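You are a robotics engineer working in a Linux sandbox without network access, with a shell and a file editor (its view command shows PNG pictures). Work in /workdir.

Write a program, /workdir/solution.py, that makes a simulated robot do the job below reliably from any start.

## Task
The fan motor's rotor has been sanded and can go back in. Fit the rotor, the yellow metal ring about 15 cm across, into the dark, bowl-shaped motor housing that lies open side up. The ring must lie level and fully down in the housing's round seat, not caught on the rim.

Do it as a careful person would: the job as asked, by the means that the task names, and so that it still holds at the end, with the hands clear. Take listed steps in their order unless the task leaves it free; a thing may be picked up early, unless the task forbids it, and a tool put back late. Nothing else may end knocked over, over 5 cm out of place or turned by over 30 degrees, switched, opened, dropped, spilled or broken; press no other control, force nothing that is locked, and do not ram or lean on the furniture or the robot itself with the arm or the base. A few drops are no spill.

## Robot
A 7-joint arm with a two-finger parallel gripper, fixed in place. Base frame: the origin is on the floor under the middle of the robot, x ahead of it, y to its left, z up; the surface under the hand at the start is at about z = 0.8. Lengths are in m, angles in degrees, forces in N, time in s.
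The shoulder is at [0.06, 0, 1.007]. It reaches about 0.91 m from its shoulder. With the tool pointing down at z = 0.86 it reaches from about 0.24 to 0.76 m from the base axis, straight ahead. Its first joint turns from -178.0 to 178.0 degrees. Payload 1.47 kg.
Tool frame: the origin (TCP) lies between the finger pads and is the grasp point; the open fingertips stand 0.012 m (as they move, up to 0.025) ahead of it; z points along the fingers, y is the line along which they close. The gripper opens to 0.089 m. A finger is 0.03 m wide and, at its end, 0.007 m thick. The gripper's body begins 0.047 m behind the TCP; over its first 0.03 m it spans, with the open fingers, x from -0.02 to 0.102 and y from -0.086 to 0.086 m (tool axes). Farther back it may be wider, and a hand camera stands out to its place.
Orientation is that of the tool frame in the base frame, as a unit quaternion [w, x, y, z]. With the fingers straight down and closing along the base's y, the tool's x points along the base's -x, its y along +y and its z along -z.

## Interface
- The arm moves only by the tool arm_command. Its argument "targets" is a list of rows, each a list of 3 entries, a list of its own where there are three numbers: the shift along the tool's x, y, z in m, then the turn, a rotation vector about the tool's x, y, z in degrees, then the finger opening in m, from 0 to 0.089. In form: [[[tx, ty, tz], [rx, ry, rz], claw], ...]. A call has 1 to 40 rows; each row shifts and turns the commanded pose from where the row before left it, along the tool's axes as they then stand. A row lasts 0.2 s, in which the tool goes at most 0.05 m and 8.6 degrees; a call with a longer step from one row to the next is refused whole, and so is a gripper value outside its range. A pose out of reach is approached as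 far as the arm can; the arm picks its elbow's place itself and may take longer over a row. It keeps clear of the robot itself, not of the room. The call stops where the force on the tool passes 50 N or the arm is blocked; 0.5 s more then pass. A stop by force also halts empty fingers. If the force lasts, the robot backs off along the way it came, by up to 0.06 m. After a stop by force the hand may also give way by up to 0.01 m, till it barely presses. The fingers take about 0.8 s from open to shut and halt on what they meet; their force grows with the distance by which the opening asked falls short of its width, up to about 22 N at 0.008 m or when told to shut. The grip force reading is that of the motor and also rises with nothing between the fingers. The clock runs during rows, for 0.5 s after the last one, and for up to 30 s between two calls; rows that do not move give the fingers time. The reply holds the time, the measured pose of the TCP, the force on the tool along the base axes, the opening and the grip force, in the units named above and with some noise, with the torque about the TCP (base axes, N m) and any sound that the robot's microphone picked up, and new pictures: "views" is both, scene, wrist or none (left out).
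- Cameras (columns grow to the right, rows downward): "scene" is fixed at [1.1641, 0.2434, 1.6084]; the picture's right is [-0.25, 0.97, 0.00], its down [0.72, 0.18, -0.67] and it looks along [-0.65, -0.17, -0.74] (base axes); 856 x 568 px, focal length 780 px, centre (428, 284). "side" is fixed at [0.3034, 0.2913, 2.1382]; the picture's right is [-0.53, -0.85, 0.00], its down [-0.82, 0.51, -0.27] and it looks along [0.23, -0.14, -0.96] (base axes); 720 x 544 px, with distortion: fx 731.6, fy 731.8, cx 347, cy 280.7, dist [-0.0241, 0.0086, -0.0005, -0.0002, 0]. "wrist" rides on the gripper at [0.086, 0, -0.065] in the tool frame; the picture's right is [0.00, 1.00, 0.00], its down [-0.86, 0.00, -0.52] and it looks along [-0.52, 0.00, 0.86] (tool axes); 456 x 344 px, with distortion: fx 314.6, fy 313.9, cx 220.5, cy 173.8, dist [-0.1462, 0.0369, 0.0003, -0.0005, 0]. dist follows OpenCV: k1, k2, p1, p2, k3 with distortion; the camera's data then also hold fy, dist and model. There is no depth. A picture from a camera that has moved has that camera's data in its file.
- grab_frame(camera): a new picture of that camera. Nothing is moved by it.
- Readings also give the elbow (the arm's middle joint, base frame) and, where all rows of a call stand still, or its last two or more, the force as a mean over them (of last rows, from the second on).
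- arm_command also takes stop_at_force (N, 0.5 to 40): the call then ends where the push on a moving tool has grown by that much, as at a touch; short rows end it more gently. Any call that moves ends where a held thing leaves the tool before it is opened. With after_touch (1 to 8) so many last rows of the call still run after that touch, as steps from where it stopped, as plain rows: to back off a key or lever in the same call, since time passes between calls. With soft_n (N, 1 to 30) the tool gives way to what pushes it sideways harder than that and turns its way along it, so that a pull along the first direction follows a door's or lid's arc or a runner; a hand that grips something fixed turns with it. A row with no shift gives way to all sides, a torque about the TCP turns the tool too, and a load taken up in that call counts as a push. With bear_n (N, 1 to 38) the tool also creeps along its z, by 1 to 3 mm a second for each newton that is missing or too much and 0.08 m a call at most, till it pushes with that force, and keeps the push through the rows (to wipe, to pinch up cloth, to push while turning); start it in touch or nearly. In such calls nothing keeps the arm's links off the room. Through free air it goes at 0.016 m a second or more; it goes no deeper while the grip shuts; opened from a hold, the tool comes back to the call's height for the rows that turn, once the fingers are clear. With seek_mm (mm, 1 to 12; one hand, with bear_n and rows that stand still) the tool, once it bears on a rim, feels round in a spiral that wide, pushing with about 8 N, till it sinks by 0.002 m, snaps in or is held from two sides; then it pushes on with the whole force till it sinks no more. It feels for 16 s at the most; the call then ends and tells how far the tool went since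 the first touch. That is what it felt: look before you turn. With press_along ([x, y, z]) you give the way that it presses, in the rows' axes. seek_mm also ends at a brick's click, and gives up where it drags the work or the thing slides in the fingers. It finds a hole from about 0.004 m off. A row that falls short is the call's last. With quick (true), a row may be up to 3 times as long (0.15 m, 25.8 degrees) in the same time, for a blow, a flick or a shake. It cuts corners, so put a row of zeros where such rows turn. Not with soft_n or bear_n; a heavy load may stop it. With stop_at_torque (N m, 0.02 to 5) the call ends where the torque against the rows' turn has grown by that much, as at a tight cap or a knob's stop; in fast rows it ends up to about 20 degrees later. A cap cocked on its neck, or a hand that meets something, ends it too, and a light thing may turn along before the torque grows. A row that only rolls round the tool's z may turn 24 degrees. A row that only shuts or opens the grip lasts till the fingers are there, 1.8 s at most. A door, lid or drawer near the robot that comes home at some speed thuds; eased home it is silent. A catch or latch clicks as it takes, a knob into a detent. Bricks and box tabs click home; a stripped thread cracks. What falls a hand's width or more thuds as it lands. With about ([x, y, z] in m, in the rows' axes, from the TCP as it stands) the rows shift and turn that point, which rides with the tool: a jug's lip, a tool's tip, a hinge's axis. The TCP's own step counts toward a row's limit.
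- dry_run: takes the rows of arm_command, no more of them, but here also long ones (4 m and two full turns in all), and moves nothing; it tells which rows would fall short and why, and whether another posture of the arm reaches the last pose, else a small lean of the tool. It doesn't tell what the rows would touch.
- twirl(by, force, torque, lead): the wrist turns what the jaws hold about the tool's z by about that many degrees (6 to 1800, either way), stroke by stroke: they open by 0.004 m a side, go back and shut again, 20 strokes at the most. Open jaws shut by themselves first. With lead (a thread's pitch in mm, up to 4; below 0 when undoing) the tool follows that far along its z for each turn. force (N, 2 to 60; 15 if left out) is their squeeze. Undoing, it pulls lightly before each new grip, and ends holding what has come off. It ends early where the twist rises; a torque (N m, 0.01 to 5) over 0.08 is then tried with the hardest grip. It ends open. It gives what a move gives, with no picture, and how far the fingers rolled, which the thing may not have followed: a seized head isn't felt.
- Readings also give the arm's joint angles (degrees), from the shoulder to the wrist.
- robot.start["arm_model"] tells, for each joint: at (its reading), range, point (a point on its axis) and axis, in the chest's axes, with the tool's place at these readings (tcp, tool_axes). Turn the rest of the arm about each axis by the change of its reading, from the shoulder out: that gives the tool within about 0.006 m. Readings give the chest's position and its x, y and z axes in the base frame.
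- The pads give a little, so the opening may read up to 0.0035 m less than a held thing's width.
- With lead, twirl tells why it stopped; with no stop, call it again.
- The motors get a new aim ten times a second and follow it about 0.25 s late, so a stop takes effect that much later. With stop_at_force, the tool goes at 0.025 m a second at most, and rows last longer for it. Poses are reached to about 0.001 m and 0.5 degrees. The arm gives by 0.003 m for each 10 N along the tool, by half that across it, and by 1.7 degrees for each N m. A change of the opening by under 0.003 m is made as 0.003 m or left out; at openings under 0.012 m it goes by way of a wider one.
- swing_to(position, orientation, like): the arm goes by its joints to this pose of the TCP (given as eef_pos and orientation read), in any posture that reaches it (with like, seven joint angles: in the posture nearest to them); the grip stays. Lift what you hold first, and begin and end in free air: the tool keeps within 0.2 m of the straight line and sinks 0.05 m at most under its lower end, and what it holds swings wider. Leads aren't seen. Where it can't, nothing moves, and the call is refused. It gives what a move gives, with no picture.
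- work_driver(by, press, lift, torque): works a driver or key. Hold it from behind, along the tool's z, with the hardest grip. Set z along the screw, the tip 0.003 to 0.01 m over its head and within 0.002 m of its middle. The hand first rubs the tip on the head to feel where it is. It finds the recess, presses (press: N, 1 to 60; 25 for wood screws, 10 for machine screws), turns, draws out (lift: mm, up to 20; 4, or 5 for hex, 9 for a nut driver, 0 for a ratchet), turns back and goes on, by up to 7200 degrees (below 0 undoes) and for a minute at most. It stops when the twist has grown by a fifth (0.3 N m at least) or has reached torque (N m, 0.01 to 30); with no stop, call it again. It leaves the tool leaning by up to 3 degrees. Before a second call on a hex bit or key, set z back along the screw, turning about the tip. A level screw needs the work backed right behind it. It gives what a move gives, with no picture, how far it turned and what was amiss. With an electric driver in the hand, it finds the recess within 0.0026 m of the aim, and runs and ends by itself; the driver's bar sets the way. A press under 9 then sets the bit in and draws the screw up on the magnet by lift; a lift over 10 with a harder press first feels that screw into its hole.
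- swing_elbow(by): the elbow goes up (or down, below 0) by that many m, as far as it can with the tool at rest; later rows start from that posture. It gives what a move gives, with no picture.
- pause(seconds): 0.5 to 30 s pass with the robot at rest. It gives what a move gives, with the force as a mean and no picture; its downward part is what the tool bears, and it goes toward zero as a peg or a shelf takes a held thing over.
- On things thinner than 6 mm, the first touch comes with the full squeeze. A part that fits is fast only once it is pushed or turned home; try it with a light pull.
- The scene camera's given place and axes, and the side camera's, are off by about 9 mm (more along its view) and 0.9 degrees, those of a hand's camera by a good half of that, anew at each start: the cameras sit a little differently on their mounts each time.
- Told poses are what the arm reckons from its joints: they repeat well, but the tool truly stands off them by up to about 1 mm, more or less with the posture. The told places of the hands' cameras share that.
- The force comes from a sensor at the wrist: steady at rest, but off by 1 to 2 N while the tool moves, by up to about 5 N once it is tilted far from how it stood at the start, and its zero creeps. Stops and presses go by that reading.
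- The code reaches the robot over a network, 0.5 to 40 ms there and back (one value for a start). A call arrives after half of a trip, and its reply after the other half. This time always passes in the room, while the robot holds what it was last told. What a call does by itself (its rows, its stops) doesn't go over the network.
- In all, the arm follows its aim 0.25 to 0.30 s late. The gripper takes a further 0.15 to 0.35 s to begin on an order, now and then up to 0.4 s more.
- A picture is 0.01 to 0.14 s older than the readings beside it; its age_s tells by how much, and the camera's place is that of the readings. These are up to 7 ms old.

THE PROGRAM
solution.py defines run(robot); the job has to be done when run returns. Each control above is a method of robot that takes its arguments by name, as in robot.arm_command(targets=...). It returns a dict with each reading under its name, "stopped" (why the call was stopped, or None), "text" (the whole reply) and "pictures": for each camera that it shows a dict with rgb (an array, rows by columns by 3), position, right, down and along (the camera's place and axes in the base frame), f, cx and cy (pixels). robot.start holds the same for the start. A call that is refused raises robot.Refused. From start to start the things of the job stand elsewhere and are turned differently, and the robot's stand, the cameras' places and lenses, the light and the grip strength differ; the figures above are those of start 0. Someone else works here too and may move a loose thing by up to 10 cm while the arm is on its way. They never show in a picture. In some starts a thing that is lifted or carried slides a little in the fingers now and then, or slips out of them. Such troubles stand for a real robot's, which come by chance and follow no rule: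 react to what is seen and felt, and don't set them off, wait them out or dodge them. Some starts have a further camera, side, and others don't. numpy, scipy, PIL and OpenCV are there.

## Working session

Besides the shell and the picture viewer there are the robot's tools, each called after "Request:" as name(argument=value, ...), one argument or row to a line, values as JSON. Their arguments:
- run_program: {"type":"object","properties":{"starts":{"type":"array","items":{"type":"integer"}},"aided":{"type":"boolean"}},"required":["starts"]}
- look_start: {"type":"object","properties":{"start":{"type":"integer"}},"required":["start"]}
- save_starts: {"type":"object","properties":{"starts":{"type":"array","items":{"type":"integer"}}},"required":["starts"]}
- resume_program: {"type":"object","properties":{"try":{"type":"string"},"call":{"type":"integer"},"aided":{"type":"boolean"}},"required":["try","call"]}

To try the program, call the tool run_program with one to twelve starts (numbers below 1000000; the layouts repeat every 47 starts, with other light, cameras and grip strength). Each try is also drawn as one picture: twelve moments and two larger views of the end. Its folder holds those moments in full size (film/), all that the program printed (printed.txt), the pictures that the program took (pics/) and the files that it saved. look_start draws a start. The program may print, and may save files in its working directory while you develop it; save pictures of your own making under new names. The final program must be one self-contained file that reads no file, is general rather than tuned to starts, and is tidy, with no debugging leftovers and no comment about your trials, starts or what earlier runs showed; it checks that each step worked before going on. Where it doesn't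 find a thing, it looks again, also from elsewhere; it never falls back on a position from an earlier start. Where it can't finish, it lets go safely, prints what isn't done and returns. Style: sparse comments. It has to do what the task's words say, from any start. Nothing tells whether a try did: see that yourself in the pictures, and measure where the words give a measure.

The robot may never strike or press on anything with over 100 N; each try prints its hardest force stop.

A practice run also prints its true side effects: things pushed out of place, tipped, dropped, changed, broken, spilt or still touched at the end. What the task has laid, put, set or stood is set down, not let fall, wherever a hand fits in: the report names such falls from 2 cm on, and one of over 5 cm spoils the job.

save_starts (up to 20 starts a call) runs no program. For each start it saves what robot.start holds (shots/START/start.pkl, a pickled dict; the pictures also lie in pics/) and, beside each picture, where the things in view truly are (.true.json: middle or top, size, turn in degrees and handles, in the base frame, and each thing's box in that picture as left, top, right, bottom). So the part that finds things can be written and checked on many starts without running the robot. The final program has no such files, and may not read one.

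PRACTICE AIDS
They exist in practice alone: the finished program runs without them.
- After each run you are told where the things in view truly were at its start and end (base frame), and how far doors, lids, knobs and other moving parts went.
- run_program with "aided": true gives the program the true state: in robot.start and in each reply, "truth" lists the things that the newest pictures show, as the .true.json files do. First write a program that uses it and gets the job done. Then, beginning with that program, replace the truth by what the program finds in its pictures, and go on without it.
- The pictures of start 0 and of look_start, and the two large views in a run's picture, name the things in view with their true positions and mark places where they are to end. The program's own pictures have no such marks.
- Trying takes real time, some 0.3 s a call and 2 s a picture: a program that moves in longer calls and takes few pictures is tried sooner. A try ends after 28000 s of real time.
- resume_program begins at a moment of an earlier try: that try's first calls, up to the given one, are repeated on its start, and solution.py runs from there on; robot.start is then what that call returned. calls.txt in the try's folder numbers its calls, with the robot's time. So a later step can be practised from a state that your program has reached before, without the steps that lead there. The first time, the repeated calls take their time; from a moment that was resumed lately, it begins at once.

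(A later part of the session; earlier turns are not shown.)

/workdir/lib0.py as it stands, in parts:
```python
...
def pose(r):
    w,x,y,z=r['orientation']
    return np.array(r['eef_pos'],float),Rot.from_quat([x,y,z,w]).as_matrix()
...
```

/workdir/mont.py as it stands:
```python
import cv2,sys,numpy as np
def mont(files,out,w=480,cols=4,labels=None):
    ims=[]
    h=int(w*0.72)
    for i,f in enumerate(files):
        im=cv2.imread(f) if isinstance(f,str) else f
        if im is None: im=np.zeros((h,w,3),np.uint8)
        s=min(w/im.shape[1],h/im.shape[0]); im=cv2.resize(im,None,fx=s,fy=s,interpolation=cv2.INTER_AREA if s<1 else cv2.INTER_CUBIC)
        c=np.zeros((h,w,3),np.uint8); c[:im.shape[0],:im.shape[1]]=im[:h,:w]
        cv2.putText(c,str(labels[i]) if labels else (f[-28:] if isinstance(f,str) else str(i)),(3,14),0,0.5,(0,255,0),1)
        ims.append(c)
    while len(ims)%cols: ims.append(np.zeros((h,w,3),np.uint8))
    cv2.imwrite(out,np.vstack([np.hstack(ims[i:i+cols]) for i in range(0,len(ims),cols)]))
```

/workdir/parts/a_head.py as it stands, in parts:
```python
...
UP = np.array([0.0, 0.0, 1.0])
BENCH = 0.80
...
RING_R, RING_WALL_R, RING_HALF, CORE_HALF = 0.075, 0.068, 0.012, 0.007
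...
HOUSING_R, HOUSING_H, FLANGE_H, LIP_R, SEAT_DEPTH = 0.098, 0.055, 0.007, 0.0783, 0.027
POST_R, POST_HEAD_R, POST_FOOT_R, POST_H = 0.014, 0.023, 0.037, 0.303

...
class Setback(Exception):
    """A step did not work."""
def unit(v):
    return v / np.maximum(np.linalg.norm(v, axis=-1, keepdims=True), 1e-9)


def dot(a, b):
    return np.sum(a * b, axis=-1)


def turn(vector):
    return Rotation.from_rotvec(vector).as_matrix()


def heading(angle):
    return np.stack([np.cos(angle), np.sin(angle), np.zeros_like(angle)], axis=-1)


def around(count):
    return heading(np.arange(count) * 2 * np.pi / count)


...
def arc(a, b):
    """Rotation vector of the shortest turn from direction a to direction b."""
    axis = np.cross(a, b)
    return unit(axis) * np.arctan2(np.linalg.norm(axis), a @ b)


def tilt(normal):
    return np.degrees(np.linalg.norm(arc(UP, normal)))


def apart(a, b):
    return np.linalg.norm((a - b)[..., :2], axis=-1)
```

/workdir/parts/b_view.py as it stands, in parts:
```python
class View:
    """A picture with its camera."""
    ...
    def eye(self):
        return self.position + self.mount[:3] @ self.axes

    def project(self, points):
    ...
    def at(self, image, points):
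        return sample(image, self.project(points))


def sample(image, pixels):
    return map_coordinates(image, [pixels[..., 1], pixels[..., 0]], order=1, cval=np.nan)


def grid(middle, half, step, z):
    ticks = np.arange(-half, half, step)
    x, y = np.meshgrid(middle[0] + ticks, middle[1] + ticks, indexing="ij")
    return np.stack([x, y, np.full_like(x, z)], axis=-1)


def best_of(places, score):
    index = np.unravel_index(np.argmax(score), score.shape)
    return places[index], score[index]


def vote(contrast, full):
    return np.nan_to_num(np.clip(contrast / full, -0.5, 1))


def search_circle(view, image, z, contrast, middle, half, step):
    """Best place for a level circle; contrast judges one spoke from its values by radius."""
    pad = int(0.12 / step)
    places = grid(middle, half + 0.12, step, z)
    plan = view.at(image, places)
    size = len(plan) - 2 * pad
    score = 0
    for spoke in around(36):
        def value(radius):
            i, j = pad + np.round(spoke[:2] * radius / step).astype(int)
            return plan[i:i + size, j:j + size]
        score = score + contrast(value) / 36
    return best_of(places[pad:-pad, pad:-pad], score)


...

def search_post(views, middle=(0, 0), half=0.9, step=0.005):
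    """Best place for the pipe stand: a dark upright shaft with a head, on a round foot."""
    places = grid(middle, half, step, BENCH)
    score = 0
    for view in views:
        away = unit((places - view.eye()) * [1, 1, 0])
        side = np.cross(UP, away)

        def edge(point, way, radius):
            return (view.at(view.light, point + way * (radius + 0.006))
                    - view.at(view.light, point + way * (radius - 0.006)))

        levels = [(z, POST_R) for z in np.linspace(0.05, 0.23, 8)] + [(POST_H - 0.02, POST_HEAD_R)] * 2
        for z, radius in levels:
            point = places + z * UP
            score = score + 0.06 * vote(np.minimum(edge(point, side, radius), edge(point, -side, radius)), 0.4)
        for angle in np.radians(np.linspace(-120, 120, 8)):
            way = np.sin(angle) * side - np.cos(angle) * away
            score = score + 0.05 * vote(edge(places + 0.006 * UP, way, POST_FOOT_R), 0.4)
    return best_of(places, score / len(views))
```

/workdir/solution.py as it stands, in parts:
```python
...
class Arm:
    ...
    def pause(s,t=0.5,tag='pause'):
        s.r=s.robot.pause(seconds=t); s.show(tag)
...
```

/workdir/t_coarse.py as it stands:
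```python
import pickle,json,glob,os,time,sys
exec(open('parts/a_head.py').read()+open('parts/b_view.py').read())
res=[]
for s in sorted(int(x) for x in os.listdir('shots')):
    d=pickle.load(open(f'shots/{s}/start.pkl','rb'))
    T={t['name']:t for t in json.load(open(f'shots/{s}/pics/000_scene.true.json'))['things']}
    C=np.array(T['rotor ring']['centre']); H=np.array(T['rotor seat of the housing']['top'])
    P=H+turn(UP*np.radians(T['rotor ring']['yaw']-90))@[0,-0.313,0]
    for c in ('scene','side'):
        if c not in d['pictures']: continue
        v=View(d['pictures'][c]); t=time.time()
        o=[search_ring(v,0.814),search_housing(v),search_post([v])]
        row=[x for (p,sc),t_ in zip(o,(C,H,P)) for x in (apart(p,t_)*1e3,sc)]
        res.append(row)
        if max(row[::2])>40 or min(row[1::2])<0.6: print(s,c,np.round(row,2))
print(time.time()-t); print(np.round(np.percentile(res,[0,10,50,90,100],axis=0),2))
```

```bash
cd /workdir; python3 - <<'E'
s=open('parts/b_view.py').read()
a=s.index('def search_circle'); b=s.index('def search_post')
s=s[:a]+'''def search_circle(view, image, z, contrast, middle, half, step=0.003):
    """Best place for a level circle; contrast judges one spoke from its values by radius."""
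    places = grid(middle, half + 0.12, step, z)
    plan = view.at(image, places).astype(np.float32)
    rows, columns = np.indices(plan.shape, np.float32)
    sight = view.eye() - places
    slant = (sight[..., :2] / sight[..., 2:]).astype(np.float32)
    score = 0
    for x, y, _ in around(36).astype(np.float32):
        def value(radius):
            return cv2.remap(plan, columns + y * radius / step, rows + x * radius / step,
                             cv2.INTER_LINEAR, borderValue=np.nan)
        score = score + contrast(value, x * slant[..., 0] + y * slant[..., 1]) / 36
    pad = int(0.12 / step)
    return best_of(places[pad:-pad, pad:-pad], score[pad:-pad, pad:-pad])


def search_ring(view, z, middle=(0, 0), half=1.0):
    def contrast(value, _):
        return vote(value(RING_WALL_R) - np.maximum(value(0.054), value(0.083)), 0.35)
    top, score = search_circle(view, view.yellow, z + RING_HALF, contrast, middle, half)
    return top - RING_HALF * UP, score


def search_housing(view, middle=(0, 0), half=1.0):
    def contrast(value, slant):
        outline = np.maximum.reduce([radius + depth * slant for radius, depth in HOUSING_PROFILE])
        return vote(value(outline + 0.008) - np.maximum(value(outline - 0.006), value(0.083)), 0.5)
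    return search_circle(view, view.light, BENCH + HOUSING_H, contrast, middle, half)


'''+s[b:]
open('parts/b_view.py','w').write(s)
s=open('parts/a_head.py').read()
s=s.replace("POST_R, POST_HEAD_R","HOUSING_PROFILE = [(HOUSING_R, 0.0), (HOUSING_R, FLANGE_H), (0.08, 0.03), (0.06, 0.047)]\nPOST_R, POST_HEAD_R")
open('parts/a_head.py','w').write(s)
E
sed -i "s/if max(row\[::2\])>40 or min(row\[1::2\])<0.6/if c=='scene' and (max(row[::2])>40 or min(row[1::2])<0.6)/" t_coarse.py; python3 t_coarse.py
cat > parts/d_kin.py <<'E'
# A stance is a tool pose about the shoulder's upright axis:
# azimuth, distance, height, twist of the hand, and its lean as a level rotation vector.
def pose_of(stances, shoulder):
    s = np.atleast_2d(stances)
    position = shoulder * [1, 1, 0] + s[:, 1:2] * heading(s[:, 0]) + s[:, 2:3] * UP
    lean = turn(np.c_[s[:, 4:6], np.zeros(len(s))])
    return position, turn(s[:, :1] * UP) @ lean @ turn(-s[:, 3:4] * UP) * [1, -1, -1]


def stance_of(position, axes, shoulder):
    x, y, _ = position - shoulder
    azimuth = np.arctan2(y, x)
    local = turn(-azimuth * UP) @ axes
    lean = arc(-UP, local[:, 2])
    upright = turn(-lean) @ local
    twist = -np.arctan2(upright[1, 0], upright[0, 0])
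    return np.array([azimuth, np.hypot(x, y), position[2], twist, lean[0], lean[1]])


class Body:
    """The arm with its elbow straight up, wrapped in balls for clearance checks."""

    # Rows are x, y, z, radius: in the tool's axes, and from the wrist along, left of and above the forearm.
    HAND = np.array([
        [0, 0, 0.008, 0.024], [0, 0.025, -0.025, 0.027], [0, -0.025, -0.025, 0.027],
        [0, 0.04, -0.065, 0.035], [0, -0.04, -0.065, 0.035], [0, 0, -0.11, 0.05], [0, 0, -0.16, 0.048],
        [0, 0, -0.2, 0.044], [0, 0, -0.245, 0.046], [0.095, 0, -0.075, 0.035], [0.06, 0, -0.11, 0.03],
        [-0.05, 0, -0.11, 0.035]])
    SPREAD = np.array([[0, 0.05, -0.005, 0.024], [0, -0.05, -0.005, 0.024],
                       [0, 0.068, -0.05, 0.026], [0, -0.068, -0.05, 0.026]])
    FOREARM = np.array([
        [0, -0.02, 0, 0.048], [0, -0.08, 0, 0.048], [-0.06, -0.085, 0, 0.042], [-0.11, -0.05, 0, 0.045],
        [-0.15, -0.015, 0, 0.045], [-0.19, 0, 0, 0.047], [-0.24, 0, 0, 0.05], [-0.28, 0.02, -0.02, 0.06],
        [-0.34, 0.05, -0.075, 0.065], [-0.34, -0.02, -0.075, 0.065]])

    def __init__(self, start):
        model = start["arm_model"]
        points, axes = np.array(model["point"]), np.array(model["axis"])
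        self.shoulder = points[0] + start["chest position"]
        upper, fore = points[3] - points[1], points[5] - points[3]
        self.upper, self.fore = np.linalg.norm(upper), np.linalg.norm(fore)
        self.upper_bend = np.linalg.norm(arc(upper, axes[2]))
        self.fore_bend = np.linalg.norm(arc(fore, axes[4]))
        hand = np.array(model["tcp"]) - points[5]
        self.hand = hand @ axes[6]
        self.offset = np.linalg.norm(np.cross(hand, axes[6]))

    def solve(self, position, axes):
        """Joint angles, wrist points, forearm axes and the reach to spare for rows of tool poses."""
        tool = axes[..., 2]
        foot = position - self.hand * tool - self.shoulder
        along = foot * [1, 1, 0]
        for _ in range(4):
            out = unit(along - dot(along, tool)[:, None] * tool)
            wrist = foot - self.offset * out
            span = np.linalg.norm(wrist, axis=1)
            azimuth, rise = np.arctan2(wrist[:, 1], wrist[:, 0]), np.arcsin(wrist[:, 2] / span)
            near, far = (np.arccos(np.clip((a * a + span ** 2 - b * b) / (2 * a * span), -1, 1))
                         for a, b in ((self.upper, self.fore), (self.fore, self.upper)))
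            slope = rise - far - self.fore_bend
            along = np.cos(slope)[:, None] * heading(azimuth) + np.sin(slope)[:, None] * UP
        left, level = unit(np.cross(along, tool)), heading(azimuth + np.pi / 2)
        pitch = np.pi / 2 - rise - near - self.upper_bend
        joints = np.degrees(np.stack([
            azimuth, pitch, 0 * pitch, np.pi / 2 - slope - pitch,
            np.arctan2(dot(np.cross(level, left), along), dot(level, left)), np.arccos(dot(along, tool)),
            np.arctan2(dot(np.cross(out, axes[..., 0]), tool), dot(out, axes[..., 0]))], axis=1))
        forearm = np.stack([along, left, np.cross(along, left)], axis=1)
        return joints, wrist + self.shoulder, forearm, np.minimum(self.upper + self.fore - 0.004 - span, span - 0.22)

    def balls(self, stances, extra):
        """Centres and radii of the balls at each stance, and the reach to spare."""
        position, axes = pose_of(stances, self.shoulder)
        _, wrist, forearm, spare = self.solve(position, axes)
        hand = np.vstack([self.HAND, extra])
        centres = np.concatenate([position[:, None] + hand[:, :3] @ axes.transpose(0, 2, 1),
                                  wrist[:, None] + self.FOREARM[:, :3] @ forearm], axis=1)
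        return centres, np.r_[hand[:, 3], self.FOREARM[:, 3]], spare


E
cat > t_body.py <<'E'
import pickle
from mont import mont
exec(''.join(open(f'parts/{n}.py').read() for n in ('a_head','b_view','d_kin')))
from lib0 import pose
B=Body(pickle.load(open('shots/0/start.pkl','rb'))); print(vars(B))
L=[l for r in ('003','004') for l in pickle.load(open(f'runs/{r}_start0/log.pkl','rb')) if l['cam']!='wrist']
ims=[]
for l in [L[i] for i in (0,1,2,3,4,-1)]:
    p,R=pose(l['r']); s=stance_of(p,R,B.shoulder); p2,R2=pose_of(s,B.shoulder); assert np.allclose(R,R2[0],atol=1e-6)
    print(np.round(B.solve(p2,R2)[0][0]),l['r']['joint angles'])
    c,r,sp=B.balls(s,np.zeros((0,4))); v=View(l['pic']); im=l['pic']['rgb'][:,:,::-1].copy()
    px=v.project(c[0])
    for q,cc,rr in zip(px,c[0],r): cv2.circle(im,tuple(q.astype(int)),int(rr*v.focal[0]/((cc-v.position)@v.axes[2])),(255,0,0),1)
    m=px.mean(0).astype(int); x0=np.clip(m[0]-210,0,im.shape[1]-420); y0=np.clip(m[1]-160,0,im.shape[0]-330)
    ims.append(im[y0:y0+330,x0:x0+420])
mont(ims,'/tmp/a.png',w=560,cols=3)
for z,r in ((0.84,0.719),(0.87,0.715),(0.95,0.696),(1.05,0.657)): print(B.balls(np.array([0.7,r,z,0,0,0]),B.SPREAD)[2])
E
python3 t_body.py
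```

```text
2 scene [10.3   1.   32.76  0.58 15.52  0.8 ]
4 scene [ 20.22   1.   356.43   0.46  20.88   0.94]
7 scene [15.13  1.   16.03  0.57 21.59  0.96]
13 scene [17.69  1.   48.83  0.61 24.41  0.96]
14 scene [43.17  0.86 29.43  0.76 50.16  0.72]
23 scene [30.36  1.   65.12  0.72 40.01  0.95]
24 scene [ 5.    1.   26.17  0.56 31.    0.83]
26 scene [ 5.83  0.99 17.46  0.45  4.    0.81]
33 scene [24.52  1.   15.81  0.67 30.02  0.55]
2.3908867835998535
[[  1.     0.69   1.41   0.45   1.     0.46]
 [  5.83   1.     7.09   0.65   6.04   0.55]
 [ 11.4    1.    14.98   0.72  15.03   0.74]
 [ 24.68   1.    29.09   0.87  49.15   0.88]
 [ 43.17   1.   356.43   0.9  309.48   1.  ]]
{'shoulder': array([ 6.0000e-02, -1.0000e-04,  1.0071e+00]), 'upper': np.float64(0.297650062993442), 'fore': np.float64(0.351137309324999), 'upper_bend': np.float64(0.1773632972077306), 'fore_bend': np.float64(0.2227226916406664), 'hand': np.float64(0.24687513), 'offset': np.float64(0.07599730414993085)}
[  45.    5.    0.  132.  -36.   30. -105.] [45.7, 5.3, -0.3, 131.7, -36.0, 29.8, -105.3]
[  45.    5.    0.  132.  -36.   30. -105.] [45.7, 5.3, -0.3, 131.7, -36.0, 29.8, -105.3]
[-10.  38.   0.  64.   0.  78.  35.] [-12.3, 38.4, 4.2, 64.1, -2.5, 77.9, 36.6]
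[-10.  38.   0.  64.   0.  78.  35.] [-12.3, 38.4, 4.2, 64.1, -2.5, 77.9, 36.6]
[-8. 50.  0. 56. -0. 74. 37.] [-10.2, 50.0, 4.0, 55.7, -3.4, 74.4, 38.8]
[-9. 51.  0. 60. -0. 69. 36.] [-9.8, 51.3, 2.1, 59.7, -2.0, 69.1, 37.1]
[-0.00314514]
[-0.00357597]
[-0.00360907]
[-0.00446894]
```

View /tmp/a.png

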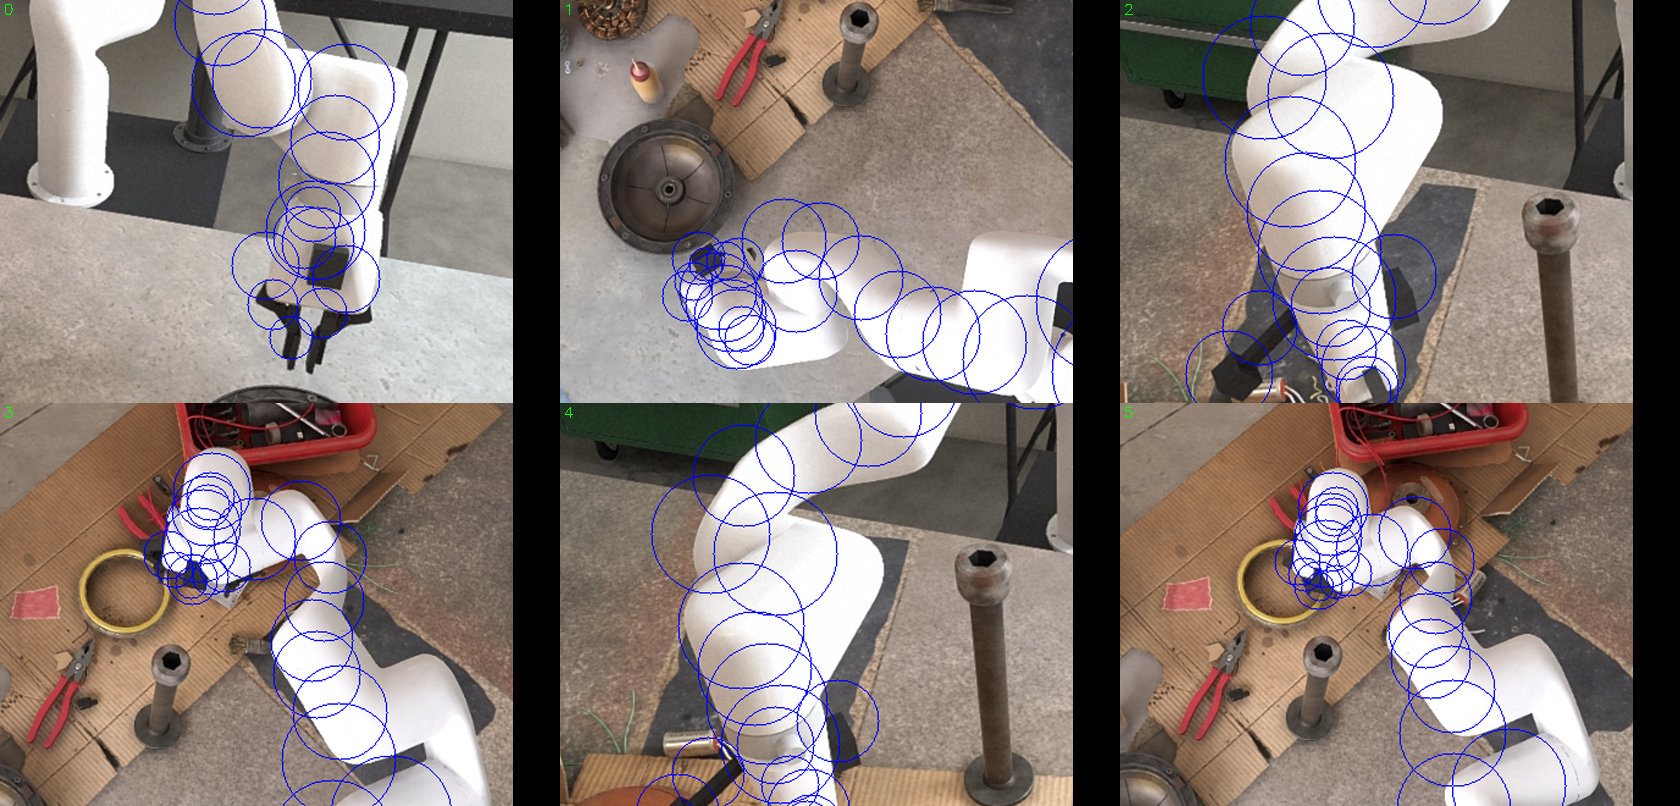

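```bash
cd /workdir; sed -i 's/        \[0, -0.02, 0, 0.048\], \[0, -0.08, 0, 0.048\], /        [0, 0.035, 0, 0.048], [0.04, 0.015, 0, 0.048],\n        [0, -0.02, 0, 0.048], [0, -0.07, 0, 0.048], /; s/\[-0.06, -0.085, 0, 0.042\]/[-0.06, -0.075, 0, 0.042]/' parts/d_kin.py
cat > parts/c_fit.py <<'E'
class Ring:
    def __init__(self, centre, normal=UP):
        self.centre, self.normal = np.array(centre, float), unit(normal)

    def spokes(self, count):
        return around(count) @ turn(arc(UP, self.normal)).T

    def balls(self, count=20, radius=0.014):
        return np.c_[self.centre + RING_WALL_R * self.spokes(count), np.full(count, radius)]

    def lowest(self):
        return self.centre[2] - RING_HALF * self.normal[2] - BAND_OUT * np.linalg.norm(self.normal[:2])

    def into(self, position, axes):
        return Ring((self.centre - position) @ axes, -self.normal @ axes)

    def out_of(self, position, axes):
        return Ring(position + axes @ self.centre, -axes @ self.normal)


def in_sight(view, points, balls):
    """Which of the points no ball hides from the camera."""
    rays, centres = points - view.eye(), balls[:, :3] - view.eye()
    share = np.clip(rays @ centres.T / dot(rays, rays)[:, None], 0, 1)
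    return (np.linalg.norm(share[..., None] * rays[:, None] - centres, axis=-1) > balls[:, 3]).all(axis=1)


def cross_sections(view, image, curve, reach):
    """Profiles of the image across a closed curve, from the inside out, with their pixels and directions."""
    pixels = view.project(curve)
    tangent = unit(np.roll(pixels, -1, axis=0) - np.roll(pixels, 1, axis=0))
    outward = tangent[:, ::-1] * [-1, 1]
    scale = view.focal[0] / np.linalg.norm(curve - view.eye(), axis=1)
    steps = np.linspace(-reach, reach, 81) * scale[:, None]
    lines = pixels[:, None] + steps[..., None] * outward[:, None]
    return sample(image, lines), lines, outward


def band_edges(view, ring, count):
    """Inner and outer outline of the upper yellow band, side faces included."""
    spokes = ring.spokes(count)
    edges = []
    for radius, sign in ((BAND_IN, -1), (BAND_OUT, 1)):
        circle = ring.centre + radius * spokes
        side_shows = sign * dot(view.eye() - circle, spokes) > 0
        edges.append(circle + np.where(side_shows, CORE_HALF, RING_HALF)[:, None] * ring.normal)
    return np.array(edges)


def trace_band(view, ring, reach, count):
    edges = band_edges(view, ring, count)
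    profiles, lines, outward = cross_sections(view, view.yellow, edges.mean(axis=0), reach)
    expected = view.project(edges)
    found = np.full((2, count, 2), np.nan)
    for i, profile in enumerate(profiles):
        if np.isnan(profile).mean() > 0.4:
            continue
        peak, floor = np.nanargmax(profile), np.nanpercentile(profile, 15)
        level = (np.nanpercentile(profile, 88) + floor) / 2
        beside = np.flatnonzero(profile < level)
        k = np.searchsorted(beside, peak)
        if level - floor > 0.1 and 0 < k < len(beside):
            for side, (a, b) in enumerate(((beside[k - 1], beside[k - 1] + 1), (beside[k], beside[k] - 1))):
                share = (level - profile[a]) / (profile[b] - profile[a])
                found[side, i] = lines[i, a] + share * (lines[i, b] - lines[i, a])
    width, wanted = (dot(pair[1] - pair[0], outward) for pair in (found, expected))
    return found, outward, (width > 0.6 * wanted) & (width < 1.4 * wanted + 2)


def fit_ring(view, guess, slack=0.03, count=90):
    """The ring's pose from its yellow band, and the share of the band that bears it out."""
    def ring_at(x):
        return Ring(guess.centre + x[:3], guess.normal + [x[3], x[4], 0])

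    x = np.zeros(5)
    for reach, softness in ((0.022, 3), (0.016, 2), (0.011, 1), (0.01, 0.7)):
        found, outward, good = trace_band(view, ring_at(x), reach, count)
        if good.mean() < 0.15:
            return guess, 0.0

        def misses(x):
            return dot(view.project(band_edges(view, ring_at(x), count)) - found, outward)[:, good]

        x = least_squares(lambda x: np.r_[soften(misses(x).ravel(), softness), x * [1, 1, 1, 0.07, 0.07] / slack],
                          x, x_scale=0.01).x
    return ring_at(x), (np.abs(misses(x).mean(axis=0)) < 1.5).sum() / count


def soften(misses, scale):
    return np.sign(misses) * scale * np.sqrt(np.log1p((misses / scale) ** 2))


def rim_curves(view, top, count):
    """Outline of the housing's flange, and the crest of the lip round its seat."""
    spokes = around(count)
    circle = top + HOUSING_R * spokes
    side_shows = dot(view.eye() - circle, spokes) > 0
    return np.array([circle - np.where(side_shows, FLANGE_H, 0)[:, None] * UP, top + LIP_R * spokes])


def trace_rim(view, top, reach, hiding, count):
    found, ways, good = [], [], []
    for curve, order in zip(rim_curves(view, top, count), (1, 2)):
        span = reach + 0.003
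        profiles, lines, outward = cross_sections(view, view.light, curve, span)
        sigma = (0.0004, 0.0012)[order - 1] / span * 40
        shade = np.exp(profiles - profiles.mean(axis=1, keepdims=True))
        response = gaussian_filter1d(shade, sigma, order=order, mode="nearest") * sigma * (-sigma) ** (order - 1)
        response = np.nan_to_num(response) * (np.abs(np.linspace(-span, span, 81)) <= reach)
        found.append(lines[np.arange(count), response.argmax(axis=1)])
        ways.append(outward)
        good.append((response.max(axis=1) > 0.04) & in_sight(view, curve, hiding) & (order == 1 or reach < 0.004))
    return np.array(found), np.array(ways), np.array(good)


def fit_housing(sights, guess, calibrate=False, count=120):
    """Middle of the housing's rim from (view, hiding balls) pairs, and the share of the rim that bears it out.

    With calibrate, the camera's error on its mount is solved for too and left in the views.
    """
    x = np.r_[guess, sights[0][0].mount] if calibrate else np.array(guess)
    prior = np.r_[guess, np.zeros(6)][:len(x)]
    slack = np.array([0.05, 0.05, 0.001, 0.004, 0.004, 0.004, 0.008, 0.008, 0.008])[:len(x)]
    for reach, softness in ((0.014, 3), (0.007, 1.5), (0.003, 1), (0.002, 0.6)):
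        traces = [trace_rim(view, x[:3], reach, hiding, count) for view, hiding in sights]

        def misses(x):
            result = []
            for (view, _), (found, outward, good) in zip(sights, traces):
                if calibrate:
                    view.mount = x[3:]
                result.append(dot(view.project(rim_curves(view, x[:3], count)) - found, outward)[good])
            return np.concatenate(result)

        x = least_squares(lambda x: np.r_[soften(misses(x), softness), (x - prior) / slack], x, x_scale=0.01).x
        support = (np.abs(misses(x)) < 1.2).sum() / (2 * count * len(sights))
    return x[:3], support


E
cat > parts/e_arm.py <<'E'
class Arm:
    """Moves the tool along smooth paths that keep clear of the known obstacles."""

    def __init__(self, robot):
        self.robot, self.state = robot, robot.start
        self.body = Body(robot.start)
        self.claw = OPEN
        self.held = None
        self.obstacles = {}

    def pose(self):
        w, x, y, z = self.state["orientation"]
        return np.array(self.state["eef_pos"], float), Rotation.from_quat([x, y, z, w]).as_matrix()

    def stance(self, position, axes):
        return stance_of(position, axes, self.body.shoulder)

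    def outward(self, point):
        return unit((point - self.body.shoulder) * [1, 1, 0])

    def width(self):
        return self.state["gripper_width"]

    def fingers(self):
        position, axes = self.pose()
        y = self.width() / 2 + 0.005
        local = np.array([[x, side * y, z] for x in (-0.008, 0.008) for side in (-1, 1)
                          for z in (-0.035, -0.02, -0.005, 0.01, 0.02)])
        return np.c_[position + local @ axes.T, np.full(len(local), 0.012)]

    def room(self, stances, extra=None, ignore=None):
        """Gap to the nearest obstacle, and reach to spare, at each stance."""
        if extra is None:
            extra = self.held.balls() if self.held else Body.SPREAD[:4 * (self.claw > AJAR)]
        centres, radii, spare = self.body.balls(stances, extra)
        gap = np.ones(len(centres))
        for name, cylinders in self.obstacles.items():
            for place, radius, low, high in cylinders if name != ignore else ():
                aside = apart(centres, place) - radius
                above = np.maximum(centres[..., 2] - high, low - centres[..., 2])
                distance = np.where(np.minimum(aside, above) > 0, np.hypot(aside, above), np.maximum(aside, above))
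                gap = np.minimum(gap, (distance - radii).min(axis=1))
        return gap, spare

    def reachable(self, position, axes, pivot):
        """The pose, leant outward about the pivot as far as the arm's reach calls for."""
        axis = np.cross(self.outward(position), UP)
        for angle in np.radians(np.arange(0, 45, 0.25)):
            lean = turn(angle * axis)
            pose = pivot + lean @ (position - pivot), lean @ axes
            if self.body.solve(pose[0][None], pose[1][None])[3][0] >= 0:
                return pose
        raise Setback("a place is out of reach")

    def follow(self, positions, frames, **options):
        position, axes = self.pose()
        rows = []
        for point, frame in zip(positions, frames):
            spin = Rotation.from_matrix(axes.T @ frame).as_rotvec(degrees=True)
            rows.append([((point - position) @ axes).tolist(), spin.tolist(), self.claw])
            position, axes = point, frame
        self.state = self.robot.arm_command(targets=rows, **options)
        if self.held and self.width() < 0.006:
            raise Setback("the ring slipped out of the fingers")
        if self.state["stopped"] and not options:
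            raise Setback("a move was " + self.state["stopped"])
        return bool(self.state["stopped"])

    def line(self, position, axes=None, speed=0.04, touch=None):
        """Straight move; with touch it ends at that force and tells whether it did."""
        start, frame = self.pose()
        spin = np.zeros(3) if axes is None else Rotation.from_matrix(axes @ frame.T).as_rotvec()
        seconds = max(np.linalg.norm(position - start), 0.15 * np.linalg.norm(spin)) / speed
        shares = np.linspace(0, 1, int(np.clip(5 * seconds + 1, 2, 40)) + 1)[1:, None]
        shares, options = (shares, {"stop_at_force": touch}) if touch else (ease(shares), {})
        return self.follow(start + shares * (position - start), turn(shares * spin) @ frame, **options)

    def rise(self, height, speed=0.04):
        """Straight up, drawing in as far as the arm's reach calls for."""
        position, axes = self.pose()
        places = position + height * UP - np.arange(0, 0.25, 0.001)[:, None] * self.outward(position)
        spare = self.body.solve(places, np.tile(axes, (len(places), 1, 1)))[3]
        self.line(places[np.argmax(spare >= 0)], speed=speed)

    def plan(self, goal, ignore=None):
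        """Stances from here to the goal, bowed in azimuth and distance to stay clear."""
        start = self.stance(*self.pose())
        shares = np.linspace(0, 1, 41)[:, None]
        direct, waves = start + shares * (goal - start), np.sin(np.pi * shares * [1, 2, 3])
        end_gaps, end_spare = self.room(direct[[0, -1]], ignore=ignore)

        def judge(bows):
            paths = np.tile(direct, (len(bows), 1, 1))
            paths[..., :2] += waves @ bows
            gap, spare = (a.reshape(len(bows), -1) for a in self.room(paths.reshape(-1, 6), ignore=ignore))
            steps = np.diff(paths, axis=1)
            length = np.hypot(steps[..., 0] * paths[:, 1:, 1], np.hypot(steps[..., 1], steps[..., 2])).sum(axis=1)
            short = np.maximum(min(end_spare.min(), 0) - spare, min(0.27, start[1], goal[1]) - paths[..., 1])
            short = np.maximum(short, 0).max(axis=1)
            tight = np.maximum(0.05 - gap, 0) ** 2
            cost = length + 2000 * tight.mean(axis=1) + 1000 * tight.max(axis=1) + 200 * short
            return paths, cost, gap.min(axis=1), short

        random = np.random.default_rng(0)
        best, spread = np.zeros((1, 3, 2)), np.array([[0.25, 0.2], [0.15, 0.06], [0.08, 0.05]])
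        paths, _, gap, short = judge(best)
        if gap[0] >= min(0.05, end_gaps.min()) - 0.002 and short[0] < 0.002:
            return paths[0]
        for _ in range(8):
            bows = np.concatenate([best, best[0] + spread * random.normal(size=(100, 3, 2))])
            best, spread = bows[[np.argmin(judge(bows)[1])]], spread * 0.65
        paths, _, gap, short = judge(best)
        if gap[0] < min(0.012, end_gaps.min() - 0.003) or short[0] > 0.003:
            raise Setback("there is no clear way")
        return paths[0]

    def travel(self, goal, speed=0.14, leg=1.0, check=None, ignore=None):
        """Goes to a stance in legs of at most that length, with a check after each."""
        path = self.plan(goal, ignore)
        positions, frames = pose_of(path, self.body.shoulder)
        spins = Rotation.from_matrix(frames[1:] @ frames[:-1].transpose(0, 2, 1)).magnitude()
        steps = np.maximum(np.linalg.norm(np.diff(positions, axis=0), axis=1), 0.32 * spins)
        marks = np.r_[0, np.cumsum(steps + 1e-9)]
        legs = int(np.ceil(marks[-1] / leg))
        length = marks[-1] / legs
        shares = ease(np.linspace(0, 1, int(5 * length / speed) + 4)[1:])
        for done in range(legs):
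            stances = np.stack([np.interp((done + shares) * length, marks, column) for column in path.T], axis=1)
            self.follow(*self.blend(*pose_of(stances, self.body.shoulder), done * length, marks, positions, shares))
            if check:
                check()

    def blend(self, positions, frames, mark, marks, planned, shares):
        """Spreads the tool's present miss of the planned path over the next leg."""
        miss = self.pose()[0] - [np.interp(mark, marks, column) for column in planned.T]
        return positions + (1 - shares)[:, None] * miss, frames

    def swing(self, stance):
        """Goes by the joints to a stance, with the elbow straight up."""
        position, axes = pose_of(stance, self.body.shoulder)
        x, y, z, w = Rotation.from_matrix(axes[0]).as_quat().tolist()
        self.state = self.robot.swing_to(position=position[0].tolist(), orientation=[w, x, y, z],
                                         like=self.body.solve(position, axes)[0][0].tolist())

    def grip(self, opening):
        self.claw = float(opening)
        self.state = self.robot.arm_command(targets=[[[0, 0, 0], [0, 0, 0], self.claw]])

    def feel(self):
        """Steady force and torque on the tool."""
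        self.state = self.robot.pause(seconds=0.5)
        return np.array(self.state["ft_force"]), np.array(self.state["ft_torque"])


def ease(shares):
    return shares * shares * (3 - 2 * shares)


E
cat > parts/f_job.py <<'E'
class Job:
    CAMERA = np.array([0.086, 0.0, -0.065])
    GAZE = unit(np.array([-0.43, 0.0, 0.9]))

    def __init__(self, robot):
        self.robot, self.arm = robot, Arm(robot)
        self.mount = np.zeros(6)
        self.housing = self.ring_hint = None

    def picture(self, camera="wrist"):
        view = View(self.robot.grab_frame(camera=camera)["pictures"][camera])
        if camera == "wrist":
            view.mount = self.mount
        return view

    def set_post(self, place, doubt):
        top = BENCH + POST_H
        self.arm.obstacles["post"] = [(place, POST_R + doubt, 0, top), (place, POST_HEAD_R + doubt, top - 0.05, top),
                                      (place, POST_FOOT_R + doubt, 0, BENCH + 0.012)]

    def set_housing(self, top):
        self.housing = top
        self.arm.obstacles["housing"] = [(top, HOUSING_R + 0.002, 0, top[2])]

    def look_at(self, target, distance=0.26, twist=70, lean=(0, 0), lowest=BENCH + 0.21):
        """Takes a wrist picture of the target from a clear stance, near the wished twist and lean."""
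        arm = self.arm
        wish = np.array([twist, *lean])
        options = np.array([(t, side, out) for t in range(-140, 141, 10) for side in range(-20, 21, 10)
                            for out in range(-50, 21, 5)])
        azimuth = arm.stance(target, arm.pose()[1])[0]
        frames = pose_of(np.c_[np.full(len(options), azimuth), np.zeros((len(options), 2)), np.radians(options)],
                         arm.body.shoulder)[1]
        rays, offsets = frames @ self.GAZE, frames @ self.CAMERA
        distances = np.maximum(distance, (lowest + offsets[:, 2] - target[2]) / -rays[:, 2])
        stances = np.array([arm.stance(*pose) for pose in zip(target - distances[:, None] * rays - offsets, frames)])
        gap, spare = arm.room(stances, Body.SPREAD)
        cost = np.abs(options - wish) @ [0.3, 1, 1] + 300 * (distances - distance) + 2000 * np.maximum(0.05 - gap, 0)
        cost[(gap < 0.02) | (spare < 0.005) | (stances[:, 1] < 0.25) | (np.abs(stances[:, 3]) > 2.6)] = np.inf
        if np.isinf(cost.min()):
            raise Setback("there is no clear place to look from")
        arm.travel(stances[np.argmin(cost)])
        if arm.claw != OPEN:
            arm.grip(OPEN)
        else:
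            arm.feel()
        return self.picture()
E
cat > parts/x_collect.py <<'E'

def tr(r,name='rotor ring'):
    for t in r.get('truth') or []:
        if t['name']==name: return t
def run(robot):
    import sys,pickle
    sys.stdout=open('out.txt','w',buffering=1)
    j=Job(robot); a=j.arm; L=[]
    def pic(camera='wrist'):
        r=robot.grab_frame(camera=camera); L.append(dict(pic=r['pictures'][camera],pose=a.pose(),fingers=a.fingers(),ring=tr(r),seat=tr(r,'rotor seat of the housing'),post=P)); pickle.dump(L,open('log.pkl','wb'))
        t=tr(r); print('pic',len(L)-1,t and (t['centre'],t['tilt']),a.state['eef_pos'],a.state['ft_force'],a.state['ft_torque'],a.width(),np.round(a.state['joint angles']).astype(int).tolist(),a.state['time'])
    j.picture=pic
    T=tr(robot.start); C=np.array(T['centre']); H=np.array(tr(robot.start,'rotor seat of the housing')['top'])+SEAT_DEPTH*UP
    P=H+turn(UP*np.radians(T['yaw']-90))@[0,-0.313,-0.055]
    j.set_post(P,0.003); j.set_housing(H)
    s=a.stance(*a.pose()); s[1:3]=min(s[1],0.4),1.21
    a.line(pose_of(s,a.body.shoulder)[0][0],speed=0.1)
    a.swing(np.array([a.stance(H,a.pose()[1])[0],0.38,1.21,1.2,0,0]))
    j.look_at(H,0.25,130,(0,0)); j.look_at(H,0.25,40,(10,-20)); j.look_at(H,0.25,-50,(0,0)); j.look_at(H,0.25,-130,(-10,-10))
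    j.look_at(P+0.08*UP,0.35,-70,(0,-20))
    j.look_at(C,0.26,lowest=0.95)
    e=turn(UP*np.radians(35))@-a.outward(C)
    R=np.array([np.cross(e,-UP),e,-UP]).T
    tip=C+0.068*e-0.012*UP
    p,R=a.reachable(tip+TIP*UP,R,tip); print('lean',tilt(-R[:,2]),a.room(a.stance(p,R),np.zeros((0,4))))
    a.grip(AJAR); a.travel(a.stance(*a.reachable(p+0.045*UP,R,tip+0.045*UP))); a.feel(); pic()
    a.line(p+0.006*UP,R,speed=0.012,touch=4); a.line(p-0.005*UP,R,speed=0.005,touch=3); a.grip(0); pic(); pic('side')
    a.held=Ring(C).into(*a.pose())
    try:
        a.rise(0.028,0.015); a.feel(); pic()
        e=-a.outward(H); R=np.array([np.cross(e,-UP),e,-UP]).T
        a.travel(a.stance((H+0.28*e)*[1,1,0]+0.856*UP,R),speed=0.09,leg=0.35); a.feel(); pic()
        a.rise(0.04,0.02)
        tip=H+0.068*e+0.012*UP
        a.line(*a.reachable(tip+TIP*UP,R,tip),speed=0.06); a.feel(); pic()
        for ang,dz in ((0,0.008),(3,0.004),(8,0.002)):
            Q=turn(np.radians(ang)*np.cross(e,UP))@R
            err=(np.array(tr(a.state)['centre'])-a.held.out_of(*a.pose()).centre)
            p=(H-Q@a.held.centre-err)*[1,1,0]+(H[2]+dz+TIP)*UP
            print(a.line(p,Q,speed=0.01,touch=4)); a.line(p,Q,speed=0.01); a.feel(); pic()
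        print(a.line(p-0.008*UP,speed=0.004,touch=3)); a.feel(); pic()
        a.held=None; a.grip(a.width()-0.0025); a.feel(); pic(); a.grip(0.028); a.feel(); pic()
        a.rise(0.05); j.look_at(H); pic('scene')
    except Setback as e:
        print(e); a.held=None; a.grip(AJAR); a.rise(0.05); pic(); j.look_at(np.array(L[-1]['ring']['centre']),lowest=0.95)
E
cat parts/[a-f]_*.py parts/x_collect.py > solution.py; python3 -c "import solution"
```

```text
(no output)
```

Request:
run_program(
  starts=[0,1,2],
  aided=true,
)

```text
start 0: the program ran to its end; ended at 105 s after 68 calls; force stops 0; side effects: none; picture: runs/007_start0/film.png
truly, at the start (base frame, m): rotor ring middle [0.787, -0.049, 0.815], turned 90.0 degrees; rotor seat of the housing top [0.576, 0.338, 0.828], turned 90.0 degrees; steel pipe stand middle [0.576, 0.025, 0.953], turned 90.0 degrees; dark motor housing middle [0.576, 0.338, 0.827], turned 90.0 degrees; old ball bearing middle [0.576, 0.338, 0.816], turned 90.0 degrees; red nozzle cap middle [0.726, 0.285, 0.939], turned 90.0 degrees; tan oil bottle middle [0.726, 0.285, 0.859], turned 90.0 degrees
truly, at the end (base frame, m): rotor ring middle [0.575, 0.338, 0.84], turned 92.0 degrees; rotor seat of the housing top [0.576, 0.338, 0.828], turned 90.0 degrees; red nozzle cap middle [0.726, 0.285, 0.939], turned 90.0 degrees; dark motor housing middle [0.576, 0.338, 0.827], turned 90.0 degrees; old ball bearing middle [0.576, 0.338, 0.816], turned 90.0 degrees; tan oil bottle middle [0.726, 0.285, 0.859], turned 90.0 degrees; blue bottle cap middle [0.886, 0.385, 1.052], turned 90.0 degrees; jaw of the red combination pliers middle [0.699, 0.134, 0.81], turned to 0.0 degrees (shut 0.0, open 32.0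); black stator lead middle [0.845, 0.265, 0.856]; red combination pliers middle [0.693, 0.117, 0.81], turned -58.0 degrees; steel pipe stand middle [0.575, 0.025, 0.953], turned 90.0 degrees; dark grey water bottle middle [0.886, 0.385, 0.929], turned 90.0 degrees; black taped joint middle [0.665, 0.097, 0.809], turned 75.0 degrees; white terminal link middle [0.831, 0.377, 0.801], turned 65.0 degrees; wound stator middle [0.873, 0.283, 0.872], turned 76.0 degrees; torn cardboard scrap middle [0.748, 0.094, 0.805], turned 90.0 degrees
truly, parts that move: jaw of the red combination pliers turns from 0 (shut) to 32 (open) degrees: -0 at the start, -0 to -0 on the way, 0 at the end; jaw of the old red pliers turns from 0 (shut) to 32 (open) degrees: 0 at the start, 0 to 0 on the way, 0 at the end

start 1: the program ran to its end; ended at 106 s after 67 calls; force stops 0; side effects: housing was pushed out of place; grille was pushed out of place; picture: runs/007_start1/film.png
truly, at the start (base frame, m): rotor ring middle [0.051, -0.787, 0.815], turned 0.0 degrees; rotor seat of the housing top [0.438, -0.576, 0.828], turned 0.0 degrees; steel pipe stand middle [0.125, -0.576, 0.953], turned 0.0 degrees; black taped joint middle [0.197, -0.665, 0.809], turned -15.0 degrees; red nozzle cap middle [0.385, -0.726, 0.939], turned 0.0 degrees; red combination pliers middle [0.216, -0.693, 0.81], turned -148.0 degrees; white wire curl middle [0.204, -0.681, 0.804], turned 0.0 degrees; dark motor housing middle [0.438, -0.576, 0.827], turned 0.0 degrees; jaw of the red combination pliers middle [0.234, -0.699, 0.81], turned to -0.0 degrees (shut 0.0, open 32.0); old ball bearing middle [0.438, -0.576, 0.816], turned 0.0 degrees; bare copper offcut middle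 [0.176, -0.708, 0.804], turned 0.0 degrees; tan oil bottle middle [0.385, -0.726, 0.859], turned 0.0 degrees
truly, at the end (base frame, m): rotor ring middle [0.437, -0.574, 0.812], turned -1.0 degrees; rotor seat of the housing top [0.521, -0.728, 0.828], turned -9.0 degrees; red nozzle cap middle [0.385, -0.726, 0.939], turned 0.0 degrees; tan oil bottle middle [0.385, -0.726, 0.859], turned 0.0 degrees; dark motor housing middle [0.521, -0.728, 0.827], turned -9.0 degrees; old ball bearing middle [0.521, -0.728, 0.816], turned -9.0 degrees; steel pipe stand middle [0.125, -0.576, 0.953], turned 0.0 degrees; jaw of the red combination pliers middle [0.234, -0.699, 0.81], turned to -0.0 degrees (shut 0.0, open 32.0); red combination pliers middle [0.216, -0.693, 0.81], turned -148.0 degrees; black taped joint middle [0.197, -0.665, 0.809], turned -15.0 degrees; blue bottle cap middle [0.485, -0.887, 1.052], turned 0.0 degrees; black stator lead middle [0.365, -0.845, 0.856]; white wire curl middle [0.204, -0.681, 0.804], turned 0.0 degrees; dark grey water bottle middle [0.485, -0.887, 0.929], turned 0.0 degrees; small brass nut middle [0.458, -0.826, 0.802], turned 10.0 degrees; white terminal link middle [0.476, -0.831, 0.801], turned -25.0 degrees
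truly, parts that move: jaw of the red combination pliers turns from 0 (shut) to 32 (open) degrees: -0 at the start, -0 to -0 on the way, -0 at the end; jaw of the old red pliers turns from 0 (shut) to 32 (open) degrees: 0 at the start, 0 to 0 on the way, 0 at the end

start 2: the program ran to its end; ended at 79 s after 42 calls; force stops 0; side effects: none; picture: runs/007_start2/film.png
truly, at the start (base frame, m): rotor ring middle [0.001, -0.787, 0.815], turned 0.0 degrees; rotor seat of the housing top [0.388, -0.576, 0.828], turned 0.0 degrees
truly, at the end (base frame, m): rotor ring middle [0.159, -0.38, 0.812], turned -4.0 degrees; rotor seat of the housing top [0.388, -0.576, 0.828], turned 0.0 degrees; steel pipe stand middle [0.075, -0.576, 0.953], turned 0.0 degrees; black taped joint middle [0.147, -0.665, 0.809], turned -15.0 degrees; red combination pliers middle [0.166, -0.693, 0.81], turned -148.0 degrees; white wire curl middle [0.154, -0.681, 0.804], turned 0.0 degrees; dark motor housing middle [0.388, -0.576, 0.827], turned 0.0 degrees; old ball bearing middle [0.388, -0.576, 0.816], turned 0.0 degrees; jaw of the red combination pliers middle [0.184, -0.699, 0.81], turned to 0.0 degrees (shut 0.0, open 32.0); old dusting brush middle [-0.155, -0.58, 0.806], turned -38.0 degrees; red nozzle cap middle [0.335, -0.726, 0.939], turned 0.0 degrees; torn cardboard scrap middle [0.144, -0.748, 0.805], turned 0.0 degrees; tan oil bottle middle [0.335, -0.726, 0.859], turned 0.0 degrees; brown wire offcut middle [0.096, -0.774, 0.804], turned 0.0 degrees; knotted cable stub middle [-0.215, -0.568, 0.804], turned 0.0 degrees; yellow wire offcut middle [-0.212, -0.59, 0.801], turned 0.0 degrees
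truly, parts that move: jaw of the red combination pliers turns from 0 (shut) to 32 (open) degrees: -0 at the start, -0 to -0 on the way, 0 at the end; jaw of the old red pliers turns from 0 (shut) to 32 (open) degrees: 0 at the start, 0 to 0 on the way, 0 at the end
```

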